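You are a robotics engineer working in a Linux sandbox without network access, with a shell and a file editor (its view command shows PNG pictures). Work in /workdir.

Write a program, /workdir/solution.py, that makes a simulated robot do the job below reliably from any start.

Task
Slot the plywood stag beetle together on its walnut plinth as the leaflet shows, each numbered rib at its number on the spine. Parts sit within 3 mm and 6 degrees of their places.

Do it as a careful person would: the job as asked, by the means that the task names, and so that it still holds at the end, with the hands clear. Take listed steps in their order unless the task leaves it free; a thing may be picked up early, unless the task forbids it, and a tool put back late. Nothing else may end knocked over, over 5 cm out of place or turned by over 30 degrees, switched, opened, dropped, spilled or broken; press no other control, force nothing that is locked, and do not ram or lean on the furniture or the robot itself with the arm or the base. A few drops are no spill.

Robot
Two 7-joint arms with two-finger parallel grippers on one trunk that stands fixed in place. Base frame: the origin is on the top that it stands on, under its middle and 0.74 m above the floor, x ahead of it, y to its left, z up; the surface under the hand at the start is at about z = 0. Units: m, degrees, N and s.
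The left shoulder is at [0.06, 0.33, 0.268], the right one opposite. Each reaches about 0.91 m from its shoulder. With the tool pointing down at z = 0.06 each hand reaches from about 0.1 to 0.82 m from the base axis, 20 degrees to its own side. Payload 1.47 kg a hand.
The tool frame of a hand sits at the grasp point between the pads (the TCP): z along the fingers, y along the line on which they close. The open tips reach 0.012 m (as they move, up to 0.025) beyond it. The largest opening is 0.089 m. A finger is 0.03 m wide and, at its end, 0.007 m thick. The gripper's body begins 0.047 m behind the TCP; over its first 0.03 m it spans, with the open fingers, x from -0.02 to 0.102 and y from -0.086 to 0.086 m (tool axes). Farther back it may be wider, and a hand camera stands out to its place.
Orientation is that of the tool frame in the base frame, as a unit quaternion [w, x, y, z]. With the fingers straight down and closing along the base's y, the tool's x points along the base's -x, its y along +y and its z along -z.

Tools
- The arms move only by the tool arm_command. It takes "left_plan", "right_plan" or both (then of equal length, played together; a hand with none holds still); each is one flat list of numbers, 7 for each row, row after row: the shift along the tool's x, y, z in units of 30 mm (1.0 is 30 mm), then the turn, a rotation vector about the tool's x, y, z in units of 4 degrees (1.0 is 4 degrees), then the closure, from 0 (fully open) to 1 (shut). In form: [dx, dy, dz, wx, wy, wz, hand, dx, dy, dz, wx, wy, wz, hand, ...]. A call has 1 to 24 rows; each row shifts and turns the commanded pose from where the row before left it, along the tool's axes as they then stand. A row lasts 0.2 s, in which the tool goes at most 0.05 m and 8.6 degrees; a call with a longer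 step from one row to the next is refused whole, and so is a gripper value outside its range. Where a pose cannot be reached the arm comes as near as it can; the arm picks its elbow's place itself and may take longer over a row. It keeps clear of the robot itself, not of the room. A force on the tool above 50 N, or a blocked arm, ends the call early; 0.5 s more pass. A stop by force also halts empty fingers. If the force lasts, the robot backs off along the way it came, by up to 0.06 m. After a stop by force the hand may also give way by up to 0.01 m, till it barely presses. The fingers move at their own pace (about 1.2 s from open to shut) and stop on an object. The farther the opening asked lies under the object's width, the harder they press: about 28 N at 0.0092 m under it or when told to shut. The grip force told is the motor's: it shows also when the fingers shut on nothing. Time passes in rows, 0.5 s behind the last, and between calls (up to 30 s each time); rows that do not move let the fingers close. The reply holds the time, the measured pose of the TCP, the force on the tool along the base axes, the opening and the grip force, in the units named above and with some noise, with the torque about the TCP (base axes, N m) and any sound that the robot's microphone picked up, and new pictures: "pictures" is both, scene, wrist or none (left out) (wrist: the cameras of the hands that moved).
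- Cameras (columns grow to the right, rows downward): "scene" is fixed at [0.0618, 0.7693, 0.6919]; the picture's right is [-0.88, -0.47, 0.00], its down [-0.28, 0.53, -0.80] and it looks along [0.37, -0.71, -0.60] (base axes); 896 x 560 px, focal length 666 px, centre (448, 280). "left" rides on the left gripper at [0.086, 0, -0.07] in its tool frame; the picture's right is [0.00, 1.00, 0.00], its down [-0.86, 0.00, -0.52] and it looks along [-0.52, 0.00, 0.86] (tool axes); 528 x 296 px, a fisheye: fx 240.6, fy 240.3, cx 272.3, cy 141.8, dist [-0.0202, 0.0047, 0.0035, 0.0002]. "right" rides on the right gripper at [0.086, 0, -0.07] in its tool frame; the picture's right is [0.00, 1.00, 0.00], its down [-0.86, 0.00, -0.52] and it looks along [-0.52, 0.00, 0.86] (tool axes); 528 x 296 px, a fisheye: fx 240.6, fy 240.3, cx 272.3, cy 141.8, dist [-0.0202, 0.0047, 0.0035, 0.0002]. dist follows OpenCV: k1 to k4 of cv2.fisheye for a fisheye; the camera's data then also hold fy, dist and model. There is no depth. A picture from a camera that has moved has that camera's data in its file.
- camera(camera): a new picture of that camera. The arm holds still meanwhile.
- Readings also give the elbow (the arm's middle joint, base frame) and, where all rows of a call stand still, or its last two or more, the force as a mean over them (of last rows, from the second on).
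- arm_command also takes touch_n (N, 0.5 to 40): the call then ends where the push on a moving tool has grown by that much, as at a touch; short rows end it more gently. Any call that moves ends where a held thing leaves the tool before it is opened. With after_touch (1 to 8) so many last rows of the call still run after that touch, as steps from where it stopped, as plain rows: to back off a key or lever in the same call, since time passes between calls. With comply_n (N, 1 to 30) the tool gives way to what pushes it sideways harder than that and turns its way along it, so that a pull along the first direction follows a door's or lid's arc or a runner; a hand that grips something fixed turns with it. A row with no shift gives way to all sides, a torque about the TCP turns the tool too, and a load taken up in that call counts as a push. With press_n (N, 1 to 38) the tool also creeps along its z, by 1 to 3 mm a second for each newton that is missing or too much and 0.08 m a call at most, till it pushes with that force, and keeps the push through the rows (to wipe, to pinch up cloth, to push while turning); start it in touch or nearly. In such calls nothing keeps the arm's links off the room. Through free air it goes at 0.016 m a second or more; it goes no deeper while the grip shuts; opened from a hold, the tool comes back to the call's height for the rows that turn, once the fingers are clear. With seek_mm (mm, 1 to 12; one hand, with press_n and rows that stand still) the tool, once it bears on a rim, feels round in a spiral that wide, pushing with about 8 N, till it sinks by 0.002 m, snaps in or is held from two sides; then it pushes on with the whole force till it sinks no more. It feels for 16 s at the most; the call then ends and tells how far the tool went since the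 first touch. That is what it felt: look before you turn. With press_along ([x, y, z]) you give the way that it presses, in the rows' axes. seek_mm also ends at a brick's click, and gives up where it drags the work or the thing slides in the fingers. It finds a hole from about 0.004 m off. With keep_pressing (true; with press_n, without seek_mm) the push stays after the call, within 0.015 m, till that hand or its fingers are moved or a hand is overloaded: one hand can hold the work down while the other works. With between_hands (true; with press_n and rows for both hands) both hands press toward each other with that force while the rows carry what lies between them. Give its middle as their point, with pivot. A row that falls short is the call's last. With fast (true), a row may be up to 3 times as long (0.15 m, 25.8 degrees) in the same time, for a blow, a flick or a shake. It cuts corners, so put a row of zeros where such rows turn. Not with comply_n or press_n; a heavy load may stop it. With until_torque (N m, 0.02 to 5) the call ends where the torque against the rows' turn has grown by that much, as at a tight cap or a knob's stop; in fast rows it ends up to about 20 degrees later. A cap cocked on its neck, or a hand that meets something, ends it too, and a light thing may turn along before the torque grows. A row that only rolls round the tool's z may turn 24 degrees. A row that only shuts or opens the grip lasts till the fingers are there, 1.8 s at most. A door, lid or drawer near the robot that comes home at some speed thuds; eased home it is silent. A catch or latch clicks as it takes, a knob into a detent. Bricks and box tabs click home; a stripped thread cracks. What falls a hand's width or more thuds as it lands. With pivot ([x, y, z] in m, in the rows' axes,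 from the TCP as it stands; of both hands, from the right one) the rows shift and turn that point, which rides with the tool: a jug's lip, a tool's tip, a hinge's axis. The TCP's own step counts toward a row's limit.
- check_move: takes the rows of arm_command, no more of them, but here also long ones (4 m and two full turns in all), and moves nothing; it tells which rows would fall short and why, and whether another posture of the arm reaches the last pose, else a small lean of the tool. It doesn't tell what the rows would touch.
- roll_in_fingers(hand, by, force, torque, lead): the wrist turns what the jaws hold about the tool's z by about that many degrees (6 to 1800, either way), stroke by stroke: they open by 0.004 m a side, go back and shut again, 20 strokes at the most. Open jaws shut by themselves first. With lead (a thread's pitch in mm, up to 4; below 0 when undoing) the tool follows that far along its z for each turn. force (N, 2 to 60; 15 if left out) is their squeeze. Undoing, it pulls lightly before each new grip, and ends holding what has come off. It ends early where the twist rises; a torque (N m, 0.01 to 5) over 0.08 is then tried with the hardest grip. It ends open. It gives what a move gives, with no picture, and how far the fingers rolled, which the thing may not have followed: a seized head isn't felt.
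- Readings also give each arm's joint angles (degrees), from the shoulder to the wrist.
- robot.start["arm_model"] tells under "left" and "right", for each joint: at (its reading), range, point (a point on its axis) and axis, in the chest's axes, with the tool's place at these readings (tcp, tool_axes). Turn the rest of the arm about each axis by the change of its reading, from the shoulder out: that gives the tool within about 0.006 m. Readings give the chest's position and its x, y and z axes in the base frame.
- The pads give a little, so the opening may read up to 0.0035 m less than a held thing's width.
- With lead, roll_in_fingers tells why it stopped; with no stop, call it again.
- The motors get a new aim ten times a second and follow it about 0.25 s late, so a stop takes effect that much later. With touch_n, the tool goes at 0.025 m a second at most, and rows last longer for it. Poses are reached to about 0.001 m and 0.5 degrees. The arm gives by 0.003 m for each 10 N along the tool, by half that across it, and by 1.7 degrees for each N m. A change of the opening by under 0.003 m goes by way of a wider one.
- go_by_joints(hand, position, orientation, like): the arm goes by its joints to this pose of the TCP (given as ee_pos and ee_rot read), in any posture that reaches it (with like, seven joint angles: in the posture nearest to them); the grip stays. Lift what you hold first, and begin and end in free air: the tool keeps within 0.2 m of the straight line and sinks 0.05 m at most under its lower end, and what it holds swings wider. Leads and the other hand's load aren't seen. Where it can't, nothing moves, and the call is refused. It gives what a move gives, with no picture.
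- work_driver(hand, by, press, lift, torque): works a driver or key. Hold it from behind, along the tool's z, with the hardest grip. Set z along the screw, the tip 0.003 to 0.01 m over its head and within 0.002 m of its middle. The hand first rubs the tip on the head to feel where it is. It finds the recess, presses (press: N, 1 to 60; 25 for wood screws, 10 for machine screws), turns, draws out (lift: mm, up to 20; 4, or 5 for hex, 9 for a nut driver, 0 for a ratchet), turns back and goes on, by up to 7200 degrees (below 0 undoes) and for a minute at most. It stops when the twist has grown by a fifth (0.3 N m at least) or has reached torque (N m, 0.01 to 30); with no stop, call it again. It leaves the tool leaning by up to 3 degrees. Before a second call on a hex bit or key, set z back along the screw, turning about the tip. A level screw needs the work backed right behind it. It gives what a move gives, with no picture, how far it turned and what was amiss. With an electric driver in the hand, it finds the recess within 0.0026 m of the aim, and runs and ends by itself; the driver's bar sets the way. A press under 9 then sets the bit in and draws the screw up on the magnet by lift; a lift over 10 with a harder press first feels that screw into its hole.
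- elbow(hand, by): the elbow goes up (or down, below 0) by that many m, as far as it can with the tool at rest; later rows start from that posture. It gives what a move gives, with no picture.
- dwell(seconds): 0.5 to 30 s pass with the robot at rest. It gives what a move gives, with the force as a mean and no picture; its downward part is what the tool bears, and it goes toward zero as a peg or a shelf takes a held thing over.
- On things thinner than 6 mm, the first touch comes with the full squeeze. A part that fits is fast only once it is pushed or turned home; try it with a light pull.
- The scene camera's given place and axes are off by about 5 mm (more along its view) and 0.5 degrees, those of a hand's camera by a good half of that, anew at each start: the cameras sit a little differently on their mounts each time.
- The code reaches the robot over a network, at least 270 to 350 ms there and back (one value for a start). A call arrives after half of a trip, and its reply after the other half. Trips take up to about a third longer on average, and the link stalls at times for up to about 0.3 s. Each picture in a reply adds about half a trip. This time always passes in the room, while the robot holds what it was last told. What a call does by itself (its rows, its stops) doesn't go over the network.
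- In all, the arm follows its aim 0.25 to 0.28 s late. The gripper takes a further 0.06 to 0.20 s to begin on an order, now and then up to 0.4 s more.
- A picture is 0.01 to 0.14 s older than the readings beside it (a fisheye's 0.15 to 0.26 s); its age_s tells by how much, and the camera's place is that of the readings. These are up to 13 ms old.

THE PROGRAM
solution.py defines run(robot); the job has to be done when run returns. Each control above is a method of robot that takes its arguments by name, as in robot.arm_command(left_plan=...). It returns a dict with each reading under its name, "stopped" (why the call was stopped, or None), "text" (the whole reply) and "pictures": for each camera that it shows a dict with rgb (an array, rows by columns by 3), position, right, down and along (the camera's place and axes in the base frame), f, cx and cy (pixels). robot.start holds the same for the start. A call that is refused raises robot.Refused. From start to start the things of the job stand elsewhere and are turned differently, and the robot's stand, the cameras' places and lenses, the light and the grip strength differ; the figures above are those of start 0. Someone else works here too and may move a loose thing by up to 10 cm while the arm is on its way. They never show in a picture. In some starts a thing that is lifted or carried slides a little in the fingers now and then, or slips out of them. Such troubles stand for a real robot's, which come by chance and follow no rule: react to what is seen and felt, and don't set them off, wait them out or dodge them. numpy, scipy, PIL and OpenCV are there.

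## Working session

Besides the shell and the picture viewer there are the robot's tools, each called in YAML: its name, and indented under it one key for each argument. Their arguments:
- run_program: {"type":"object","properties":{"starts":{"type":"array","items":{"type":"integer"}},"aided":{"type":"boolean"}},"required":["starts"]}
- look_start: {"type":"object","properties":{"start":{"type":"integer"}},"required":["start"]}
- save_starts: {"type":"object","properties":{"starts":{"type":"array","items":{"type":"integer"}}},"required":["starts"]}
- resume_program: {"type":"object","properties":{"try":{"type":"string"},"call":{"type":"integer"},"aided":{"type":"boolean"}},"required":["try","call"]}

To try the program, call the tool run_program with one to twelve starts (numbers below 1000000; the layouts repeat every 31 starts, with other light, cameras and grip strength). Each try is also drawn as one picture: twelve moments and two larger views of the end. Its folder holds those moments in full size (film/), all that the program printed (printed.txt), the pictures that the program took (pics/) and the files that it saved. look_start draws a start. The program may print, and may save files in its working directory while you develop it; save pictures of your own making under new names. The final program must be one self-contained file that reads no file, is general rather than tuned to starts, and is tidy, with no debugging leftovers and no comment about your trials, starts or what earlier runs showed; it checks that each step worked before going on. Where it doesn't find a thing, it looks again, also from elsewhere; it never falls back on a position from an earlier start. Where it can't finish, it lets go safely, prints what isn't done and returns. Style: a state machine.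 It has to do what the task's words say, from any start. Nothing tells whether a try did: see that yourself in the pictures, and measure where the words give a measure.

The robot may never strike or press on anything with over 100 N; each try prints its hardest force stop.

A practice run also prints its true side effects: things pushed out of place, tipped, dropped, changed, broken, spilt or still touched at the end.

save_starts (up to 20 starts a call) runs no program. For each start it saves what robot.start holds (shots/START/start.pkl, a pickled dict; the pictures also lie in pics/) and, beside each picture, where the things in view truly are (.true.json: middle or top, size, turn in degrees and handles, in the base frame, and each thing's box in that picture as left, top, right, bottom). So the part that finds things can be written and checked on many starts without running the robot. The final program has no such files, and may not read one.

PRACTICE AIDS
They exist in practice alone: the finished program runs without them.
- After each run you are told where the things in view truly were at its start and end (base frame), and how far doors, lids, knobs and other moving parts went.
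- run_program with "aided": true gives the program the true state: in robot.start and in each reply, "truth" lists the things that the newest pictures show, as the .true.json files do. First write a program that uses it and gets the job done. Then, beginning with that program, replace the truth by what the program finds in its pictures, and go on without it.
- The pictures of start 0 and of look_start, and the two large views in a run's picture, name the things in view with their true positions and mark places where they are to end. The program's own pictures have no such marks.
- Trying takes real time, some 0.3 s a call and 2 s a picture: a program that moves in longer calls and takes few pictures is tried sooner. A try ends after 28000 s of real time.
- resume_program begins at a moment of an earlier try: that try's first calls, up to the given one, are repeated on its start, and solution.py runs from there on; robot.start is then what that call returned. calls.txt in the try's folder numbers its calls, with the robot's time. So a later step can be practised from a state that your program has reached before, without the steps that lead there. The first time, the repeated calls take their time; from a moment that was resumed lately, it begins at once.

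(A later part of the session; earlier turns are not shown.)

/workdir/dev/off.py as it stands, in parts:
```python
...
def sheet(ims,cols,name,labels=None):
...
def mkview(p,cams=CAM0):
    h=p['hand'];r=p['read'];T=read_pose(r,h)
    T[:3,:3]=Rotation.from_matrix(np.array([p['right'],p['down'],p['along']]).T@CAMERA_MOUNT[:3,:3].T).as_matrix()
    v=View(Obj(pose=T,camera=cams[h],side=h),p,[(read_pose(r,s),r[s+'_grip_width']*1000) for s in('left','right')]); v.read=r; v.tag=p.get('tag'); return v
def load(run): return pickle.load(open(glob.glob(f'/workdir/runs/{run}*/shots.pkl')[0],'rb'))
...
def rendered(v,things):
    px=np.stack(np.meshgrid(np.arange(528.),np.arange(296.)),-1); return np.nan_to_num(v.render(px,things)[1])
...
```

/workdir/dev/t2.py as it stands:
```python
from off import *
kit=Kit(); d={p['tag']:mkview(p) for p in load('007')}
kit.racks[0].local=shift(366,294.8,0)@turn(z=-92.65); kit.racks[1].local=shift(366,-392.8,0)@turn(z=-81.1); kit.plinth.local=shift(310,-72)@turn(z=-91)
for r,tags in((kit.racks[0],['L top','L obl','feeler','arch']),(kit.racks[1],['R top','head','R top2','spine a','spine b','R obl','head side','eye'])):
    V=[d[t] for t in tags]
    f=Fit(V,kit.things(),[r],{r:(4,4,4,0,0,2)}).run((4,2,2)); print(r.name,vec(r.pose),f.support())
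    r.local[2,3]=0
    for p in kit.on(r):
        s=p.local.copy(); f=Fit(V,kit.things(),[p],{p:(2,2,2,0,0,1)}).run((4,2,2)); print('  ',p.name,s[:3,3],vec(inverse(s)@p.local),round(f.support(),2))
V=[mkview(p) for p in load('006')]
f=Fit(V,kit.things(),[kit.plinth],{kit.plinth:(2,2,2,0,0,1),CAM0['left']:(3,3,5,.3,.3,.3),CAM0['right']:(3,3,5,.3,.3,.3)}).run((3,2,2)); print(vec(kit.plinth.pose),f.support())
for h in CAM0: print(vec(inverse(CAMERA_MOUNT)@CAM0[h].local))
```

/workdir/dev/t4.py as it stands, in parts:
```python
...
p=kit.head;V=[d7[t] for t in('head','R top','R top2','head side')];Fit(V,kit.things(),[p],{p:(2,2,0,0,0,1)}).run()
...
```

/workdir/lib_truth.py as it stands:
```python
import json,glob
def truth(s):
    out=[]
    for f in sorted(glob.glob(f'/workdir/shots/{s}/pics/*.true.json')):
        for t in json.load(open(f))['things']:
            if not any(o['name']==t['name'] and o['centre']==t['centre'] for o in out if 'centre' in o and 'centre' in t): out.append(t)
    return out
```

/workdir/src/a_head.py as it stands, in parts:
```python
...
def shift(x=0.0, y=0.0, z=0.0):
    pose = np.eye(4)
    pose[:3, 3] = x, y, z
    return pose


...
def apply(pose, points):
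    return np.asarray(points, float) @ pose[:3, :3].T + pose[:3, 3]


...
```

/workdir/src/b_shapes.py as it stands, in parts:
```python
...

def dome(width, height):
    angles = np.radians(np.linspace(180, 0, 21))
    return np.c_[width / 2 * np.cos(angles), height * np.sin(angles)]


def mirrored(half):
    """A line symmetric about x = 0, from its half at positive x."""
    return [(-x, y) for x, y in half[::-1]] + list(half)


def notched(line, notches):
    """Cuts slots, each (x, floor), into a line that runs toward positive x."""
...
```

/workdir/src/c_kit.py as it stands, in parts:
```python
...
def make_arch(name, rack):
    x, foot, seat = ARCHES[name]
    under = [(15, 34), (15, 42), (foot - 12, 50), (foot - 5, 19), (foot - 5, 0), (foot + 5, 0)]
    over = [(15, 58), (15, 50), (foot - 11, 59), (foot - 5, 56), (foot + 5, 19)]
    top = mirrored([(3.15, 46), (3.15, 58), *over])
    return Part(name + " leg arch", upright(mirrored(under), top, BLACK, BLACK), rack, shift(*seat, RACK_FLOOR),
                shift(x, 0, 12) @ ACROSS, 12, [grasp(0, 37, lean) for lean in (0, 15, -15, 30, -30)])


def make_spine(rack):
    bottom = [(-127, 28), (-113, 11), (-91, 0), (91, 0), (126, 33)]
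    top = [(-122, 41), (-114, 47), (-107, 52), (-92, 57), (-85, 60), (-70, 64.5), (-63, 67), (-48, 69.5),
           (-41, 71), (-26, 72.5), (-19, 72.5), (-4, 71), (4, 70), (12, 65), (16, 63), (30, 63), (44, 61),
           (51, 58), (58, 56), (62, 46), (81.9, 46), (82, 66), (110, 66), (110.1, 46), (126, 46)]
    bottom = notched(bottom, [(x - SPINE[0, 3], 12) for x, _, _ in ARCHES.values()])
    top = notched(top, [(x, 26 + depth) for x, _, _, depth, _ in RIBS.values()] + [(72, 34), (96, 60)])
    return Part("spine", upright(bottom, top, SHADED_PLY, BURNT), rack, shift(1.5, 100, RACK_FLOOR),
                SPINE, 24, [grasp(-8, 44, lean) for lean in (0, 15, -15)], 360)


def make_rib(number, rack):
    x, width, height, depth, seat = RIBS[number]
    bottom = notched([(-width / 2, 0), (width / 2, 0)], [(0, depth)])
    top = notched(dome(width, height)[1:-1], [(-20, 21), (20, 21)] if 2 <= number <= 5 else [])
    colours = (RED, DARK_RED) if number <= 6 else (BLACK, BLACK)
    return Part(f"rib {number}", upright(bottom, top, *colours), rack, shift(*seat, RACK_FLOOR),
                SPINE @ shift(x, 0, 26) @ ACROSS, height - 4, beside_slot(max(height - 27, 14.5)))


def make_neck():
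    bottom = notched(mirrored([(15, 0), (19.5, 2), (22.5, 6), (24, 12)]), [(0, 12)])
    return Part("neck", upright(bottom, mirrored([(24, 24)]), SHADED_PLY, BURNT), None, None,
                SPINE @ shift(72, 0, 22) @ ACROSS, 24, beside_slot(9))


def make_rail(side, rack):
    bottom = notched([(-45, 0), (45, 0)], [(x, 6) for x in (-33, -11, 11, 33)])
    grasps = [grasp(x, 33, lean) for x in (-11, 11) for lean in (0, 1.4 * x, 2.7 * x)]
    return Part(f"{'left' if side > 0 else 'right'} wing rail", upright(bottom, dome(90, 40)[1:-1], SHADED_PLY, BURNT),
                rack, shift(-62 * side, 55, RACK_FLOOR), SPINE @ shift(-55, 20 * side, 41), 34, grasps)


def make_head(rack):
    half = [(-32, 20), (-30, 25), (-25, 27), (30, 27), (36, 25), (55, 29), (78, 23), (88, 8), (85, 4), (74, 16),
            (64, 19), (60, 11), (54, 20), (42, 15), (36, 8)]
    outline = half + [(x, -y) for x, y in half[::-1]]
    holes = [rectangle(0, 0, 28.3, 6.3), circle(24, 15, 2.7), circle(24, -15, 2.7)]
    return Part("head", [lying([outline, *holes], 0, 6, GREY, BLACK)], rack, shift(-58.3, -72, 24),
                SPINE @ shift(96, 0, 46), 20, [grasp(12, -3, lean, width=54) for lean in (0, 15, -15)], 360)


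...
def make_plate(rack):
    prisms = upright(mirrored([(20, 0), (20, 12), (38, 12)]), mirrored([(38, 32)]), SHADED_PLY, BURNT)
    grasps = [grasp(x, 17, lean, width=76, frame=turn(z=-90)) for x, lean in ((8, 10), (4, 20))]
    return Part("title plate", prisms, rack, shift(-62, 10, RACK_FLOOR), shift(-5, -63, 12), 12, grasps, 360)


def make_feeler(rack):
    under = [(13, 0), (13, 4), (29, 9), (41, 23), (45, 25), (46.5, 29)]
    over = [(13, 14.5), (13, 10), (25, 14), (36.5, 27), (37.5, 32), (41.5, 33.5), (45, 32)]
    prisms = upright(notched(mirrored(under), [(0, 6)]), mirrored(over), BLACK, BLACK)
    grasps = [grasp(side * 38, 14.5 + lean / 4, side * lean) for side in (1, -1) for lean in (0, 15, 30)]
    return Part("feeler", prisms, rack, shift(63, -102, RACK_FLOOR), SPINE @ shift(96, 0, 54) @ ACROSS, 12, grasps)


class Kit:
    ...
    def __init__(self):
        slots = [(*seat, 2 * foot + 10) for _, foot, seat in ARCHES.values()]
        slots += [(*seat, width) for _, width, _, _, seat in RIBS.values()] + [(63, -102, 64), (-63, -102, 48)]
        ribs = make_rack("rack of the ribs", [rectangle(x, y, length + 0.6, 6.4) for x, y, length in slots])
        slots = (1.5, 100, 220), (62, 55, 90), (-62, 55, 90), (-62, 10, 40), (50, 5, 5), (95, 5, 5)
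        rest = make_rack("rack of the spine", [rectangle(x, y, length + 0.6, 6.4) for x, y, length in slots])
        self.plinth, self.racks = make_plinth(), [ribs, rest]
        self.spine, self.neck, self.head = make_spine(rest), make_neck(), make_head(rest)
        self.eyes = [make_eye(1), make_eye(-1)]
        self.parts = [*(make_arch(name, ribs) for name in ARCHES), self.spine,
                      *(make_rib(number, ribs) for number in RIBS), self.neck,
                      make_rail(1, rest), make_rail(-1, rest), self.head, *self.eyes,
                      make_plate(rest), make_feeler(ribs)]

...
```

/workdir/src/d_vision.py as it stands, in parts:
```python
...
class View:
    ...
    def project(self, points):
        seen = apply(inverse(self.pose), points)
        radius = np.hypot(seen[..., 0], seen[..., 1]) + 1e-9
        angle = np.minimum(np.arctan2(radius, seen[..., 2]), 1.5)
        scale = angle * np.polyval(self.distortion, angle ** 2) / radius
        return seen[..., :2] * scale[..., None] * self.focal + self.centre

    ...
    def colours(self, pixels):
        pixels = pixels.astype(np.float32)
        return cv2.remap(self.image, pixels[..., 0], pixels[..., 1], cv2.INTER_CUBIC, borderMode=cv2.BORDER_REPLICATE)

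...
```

View /workdir/pics/a.png

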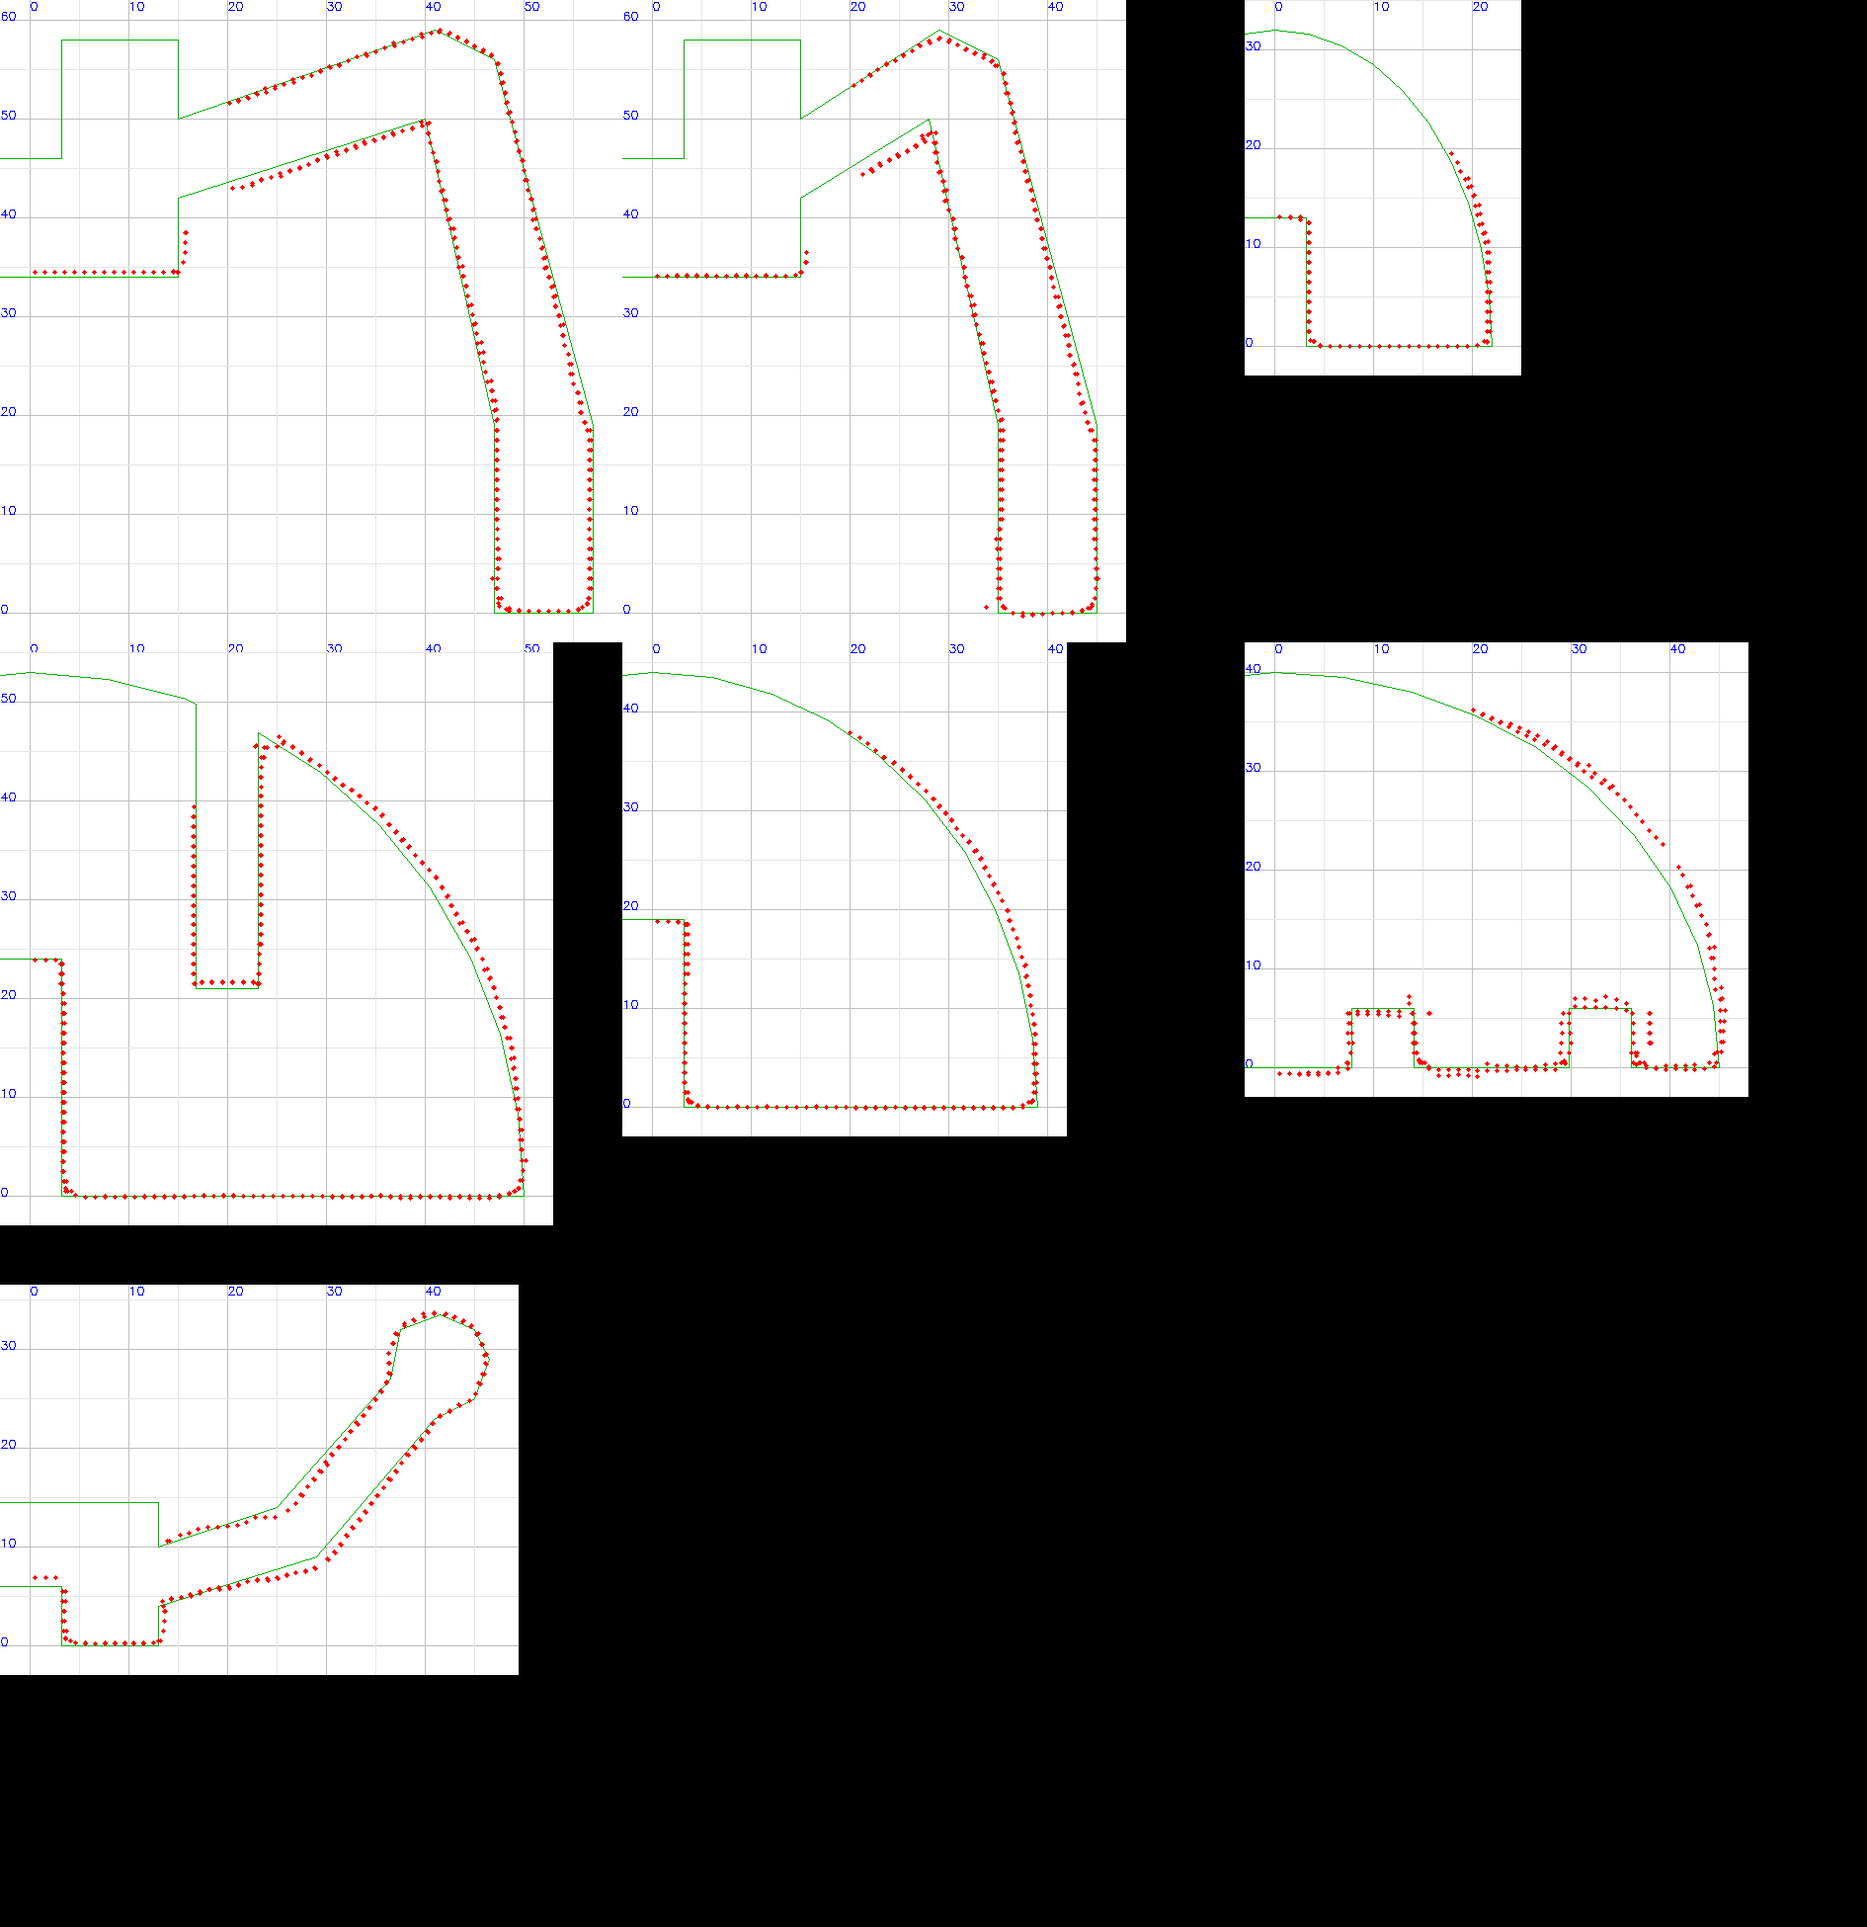

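View /workdir/pics/b.png

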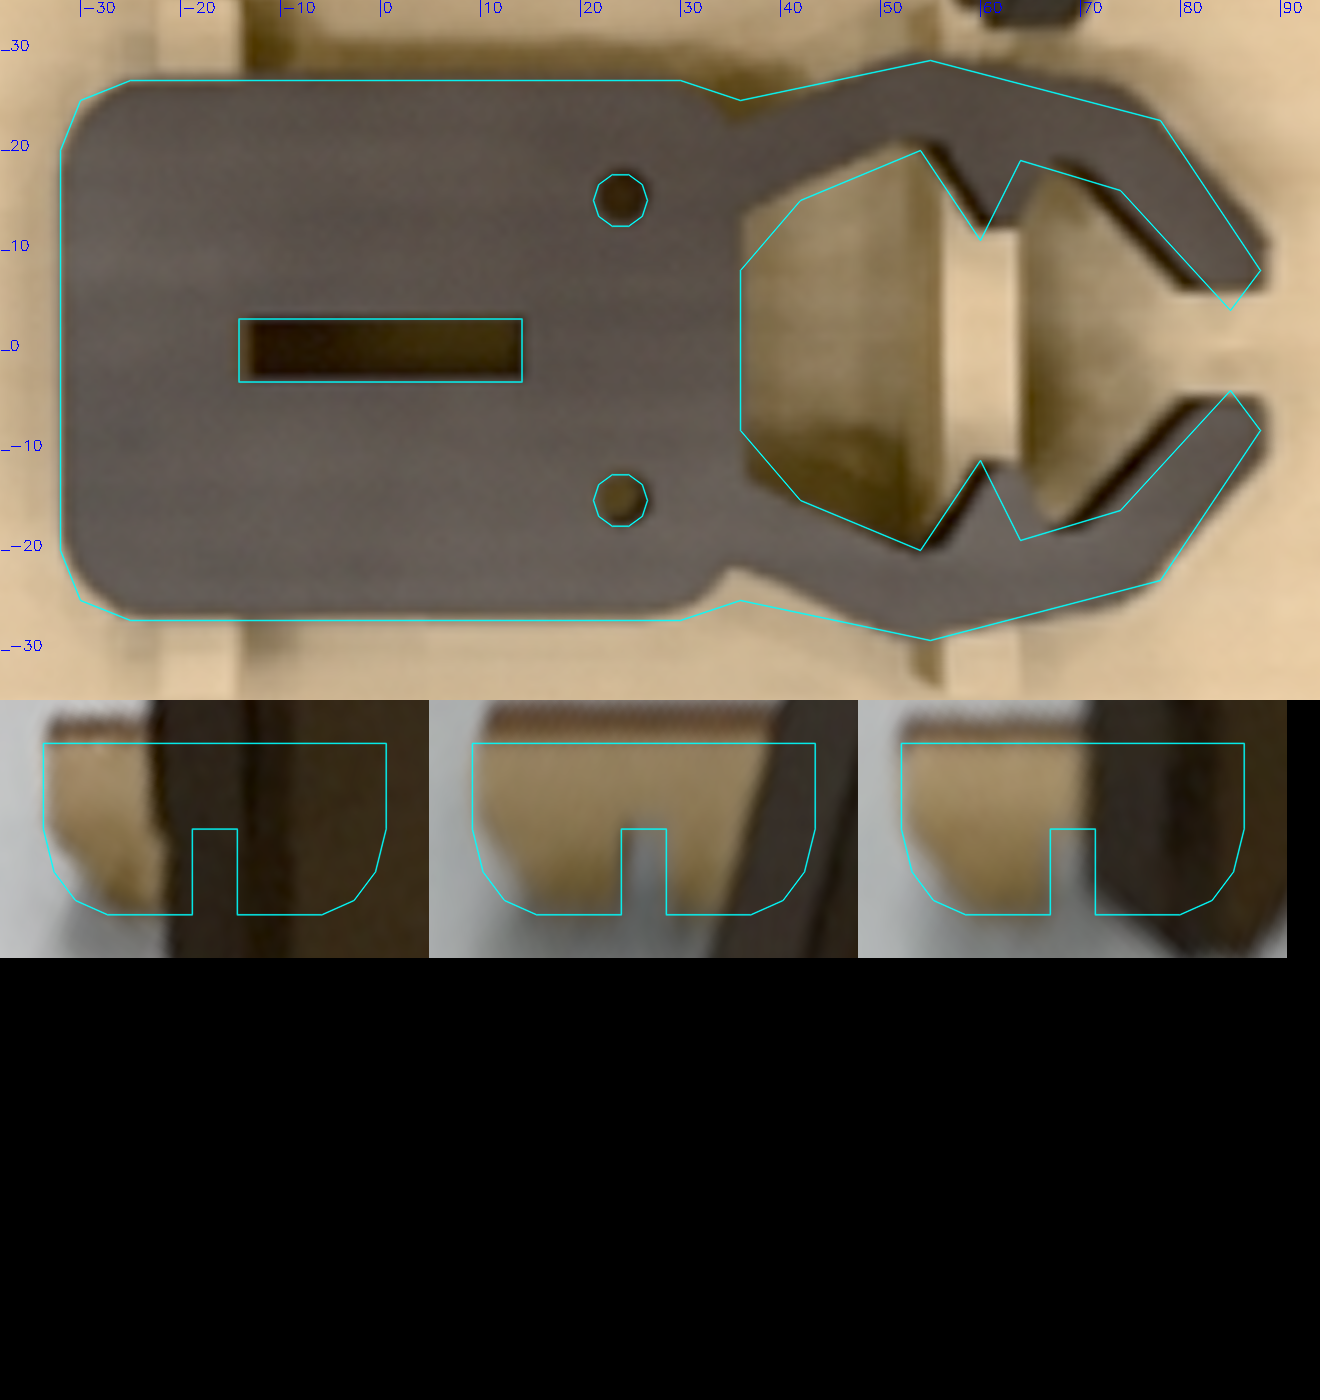

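```bash
cd /workdir && python - <<'E'
def sub(f,*pairs):
    s=open(f).read()
    for a,b in pairs:
        assert a in s,a
        s=s.replace(a,b)
    open(f,'w').write(s)
sub('src/b_shapes.py',('''def dome(width, height):
    angles = np.radians(np.linspace(180, 0, 21))
    return np.c_[width / 2 * np.cos(angles), height * np.sin(angles)]''','''def dome(width, height, base):
    angles = np.radians(np.linspace(180, 0, 21))
    return np.c_[width / 2 * np.cos(angles), base + (height - base) * np.sin(angles)]'''))
sub('src/c_kit.py',("dome(width, height)[1:-1]","dome(width, height, 3.5)"),("dome(90, 40)[1:-1]","dome(90, 40, 7)"),
("[(15, 34), (15, 42), (foot - 12, 50), (foot - 5, 19), (foot - 5, 0), (foot + 5, 0)]","[(16, 34), (16, 41.5), (foot - 11.5, 49), (foot - 5, 19), (foot - 5, 0), (foot + 5, 0)]"),
("[(15, 58), (15, 50), (foot - 11, 59), (foot - 5, 56), (foot + 5, 19)]","[(16, 58), (16, 50.5), (foot - 11, 58.7), (foot - 4.7, 56), (foot + 5, 17.5)]"),
("mirrored([(15, 0), (19.5, 2), (22.5, 6), (24, 12)])","mirrored([(14, 0), (24, 12)])"),
("""[(-32, 20), (-30, 25), (-25, 27), (30, 27), (36, 25), (55, 29), (78, 23), (88, 8), (85, 4), (74, 16),
            (64, 19), (60, 11), (54, 20), (42, 15), (36, 8)]""","""[(-32, 19), (-29.5, 24.5), (-24, 27), (27, 27), (32, 25.5), (35, 22), (52, 29), (74, 25.5), (88, 11),
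            (88, 5), (81, 5), (70.5, 18), (66.5, 18.5), (63.5, 11.5), (60, 11.5), (55, 20.5), (52, 20.5), (36, 13)]"""),
("shift(-58.3, -72, 24)","shift(-57.5, -71, 26)"),("shift(1.5, 100,","shift(2, 101,"),("shift(-62 * side, 55,","shift(-1.5 - 62.5 * side, 56,"),("shift(-62, 10,","shift(-62, 11,"),
("(1.5, 100, 220), (62, 55, 90), (-62, 55, 90), (-62, 10, 40), (50, 5, 5), (95, 5, 5)","(-3, 101, 214), (61, 56, 90), (-64, 56, 90), (-62, 11, 40), (50, 6, 5), (95, 6, 5)"),
("[(13, 0), (13, 4), (29, 9), (41, 23), (45, 25), (46.5, 29)]","[(13, 0), (13, 4), (29.5, 8), (41, 23), (45, 25), (46.5, 29)]"),
("[(13, 14.5), (13, 10), (25, 14), (36.5, 27), (37.5, 32), (41.5, 33.5), (45, 32)]","[(13, 14), (13, 10.3), (26, 13.4), (36.4, 27), (37, 32), (41.5, 33.8), (45, 32)]"),
("notched(mirrored(under), [(0, 6)])","notched(mirrored(under), [(0, 7)])"),("shift(96, 0, 54)","shift(96, 0, 52)"),("(96, 60)","(96, 59)"))
open('dev/ed.py','w').write('''def sub(f,*pairs):
    f='/workdir/src/'+f; s=open(f).read()
    for a,b in pairs:
        assert s.count(a)==1,(s.count(a),a)
        s=s.replace(a,b)
    open(f,'w').write(s)
''')
E
cd dev; python t2.py | head -19; python t3.py; python t4.py | tail -1
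cat > t5.py <<'E'
from t3 import *
d7={p['tag']:mkview(p) for p in load('007')}
def top(v,T,z,xr,yr,res=0.3):
    xs=np.arange(*xr,res);ys=np.arange(yr[1],yr[0],-res)
    P=np.stack([*np.meshgrid(xs,ys),np.full((len(ys),len(xs)),z)],-1);return (255*(v.colours(v.project(apply(T,P))).clip(0,255)/255)**0.7).astype(np.uint8),xs,ys
ims=[]
for t in('rib4 grasp','head grasp'): v=d[t]; ims.append(cv2.resize(255*(v.image/255)**.6*np.where(rendered(v,[]).sum(2,keepdims=True)==0,(0.6,1,1),1),None,fx=1.5,fy=1.5))
for t in('feeler','g0','g0.8','closed side'): v=d7[t]; ims.append(cv2.resize(255*(v.image/255)**.6*np.where(rendered(v,[]).sum(2,keepdims=True)==0,(0.6,1,1),1),None,fx=1.5,fy=1.5))
sheet(ims,2,'a')
E
python t5.py
```

```text
rack of the ribs [365.67 294.76   0.1   -0.    -0.   -92.62] 0.8764845605700713
   wide leg arch [63. 98.  6.] [ 0.06  0.53 -0.59  0.    0.    0.08] 0.98
   medium leg arch [-63. 102.   6.] [-0.49  0.53 -0.41  0.    0.    0.11] 0.94
   narrow leg arch [63. 58.  6.] [-0.06  0.25 -0.35  0.    0.    0.17] 0.96
   rib 1 [-63. -68.   6.] [-0.45  0.3  -0.37  0.    0.    0.01] 0.76
   rib 2 [ 63. -62.   6.] [0.19 0.43 0.02 0.   0.   0.1 ] 0.75
   rib 3 [-63.   0.   6.] [-0.25  0.33  0.19  0.    0.    0.05] 0.7
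   rib 4 [-63.  68.   6.] [ 0.03 -0.03  0.38  0.    0.    0.2 ] 0.86
   rib 5 [63. 18.  6.] [ 0.09  0.2   0.32  0.    0.   -0.17] 0.88
   rib 6 [-63.  34.   6.] [-0.09  0.1   0.76  0.    0.    0.1 ] 0.79
   rib 7 [ 63. -22.   6.] [ 0.09  0.44 -0.26  0.    0.   -0.07] 0.93
   rib 8 [-63. -34.   6.] [-0.39  0.4  -0.36  0.    0.    0.03] 0.83
   feeler [  63. -102.    6.] [-0.05  0.1  -0.55  0.    0.   -0.04] 0.92
rack of the spine [ 363.68 -392.75    0.02    0.      0.    -81.07] 0.741901776384535
   spine [  2. 101.   6.] [ 0.09  1.18  0.21  0.    0.   -0.23] 0.87
   left wing rail [-64.  56.   6.] [ 1.97  1.38 -0.13  0.    0.   -0.15] 0.91
   right wing rail [61. 56.  6.] [ 1.4   1.19 -0.06  0.    0.   -0.08] 0.93
   head [-57.5 -71.   26. ] [-0.15  1.15  0.13  0.    0.   -0.19] 0.68
   title plate [-62.  11.   6.] [-0.26  1.23 -0.07  0.    0.   -0.2 ] 0.82
wide [-0.04  0.    0.6   0.    0.06  0.  ] 0.98 0.17
medium [ 0.92  0.    0.16  0.   -0.3   0.  ] 0.98 0.15
narrow [-1.06  0.    0.43  0.   -0.37  0.  ] 0.98 0.14
spine [-0.41  0.   -0.06  0.   -0.2   0.  ] 0.96 0.34
rib1 [-1.07  0.    0.53  0.   -0.12  0.  ] 0.95 0.05
rib2 [-0.53  0.    0.93  0.   -0.16  0.  ] 0.93 0.08
rib3 [ 0.74  0.    0.82  0.   -0.1   0.  ] 0.95 0.11
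rib4 [ 1.96  0.    0.16  0.   -0.17  0.  ] 0.96 0.13
rib5 [ 1.93  0.    0.15  0.   -0.1   0.  ] 0.96 0.14
rib6 [ 3.36  0.    0.32  0.   -0.1   0.  ] 0.98 0.08
rib7 [ 0.34  0.    0.46  0.   -0.02  0.  ] 0.98 0.08
rib8 [ 3.96  0.    0.47  0.   -0.03  0.  ] 0.97 0.07
rail [ 1.45  0.   -0.32  0.   -0.22  0.  ] 0.91 0.08
rail2 [ 0.99  0.    0.01  0.   -0.67  0.  ] 0.93 0.08
plate [-0.2   0.   -0.33  0.   -0.14  0.  ] 0.96 0.07
feeler [5.76 0.   0.24 0.   0.03 0.  ] 0.96 0.09
[188.69  55.17   0.     0.     0.    28.13] 0.8776041666666666
```

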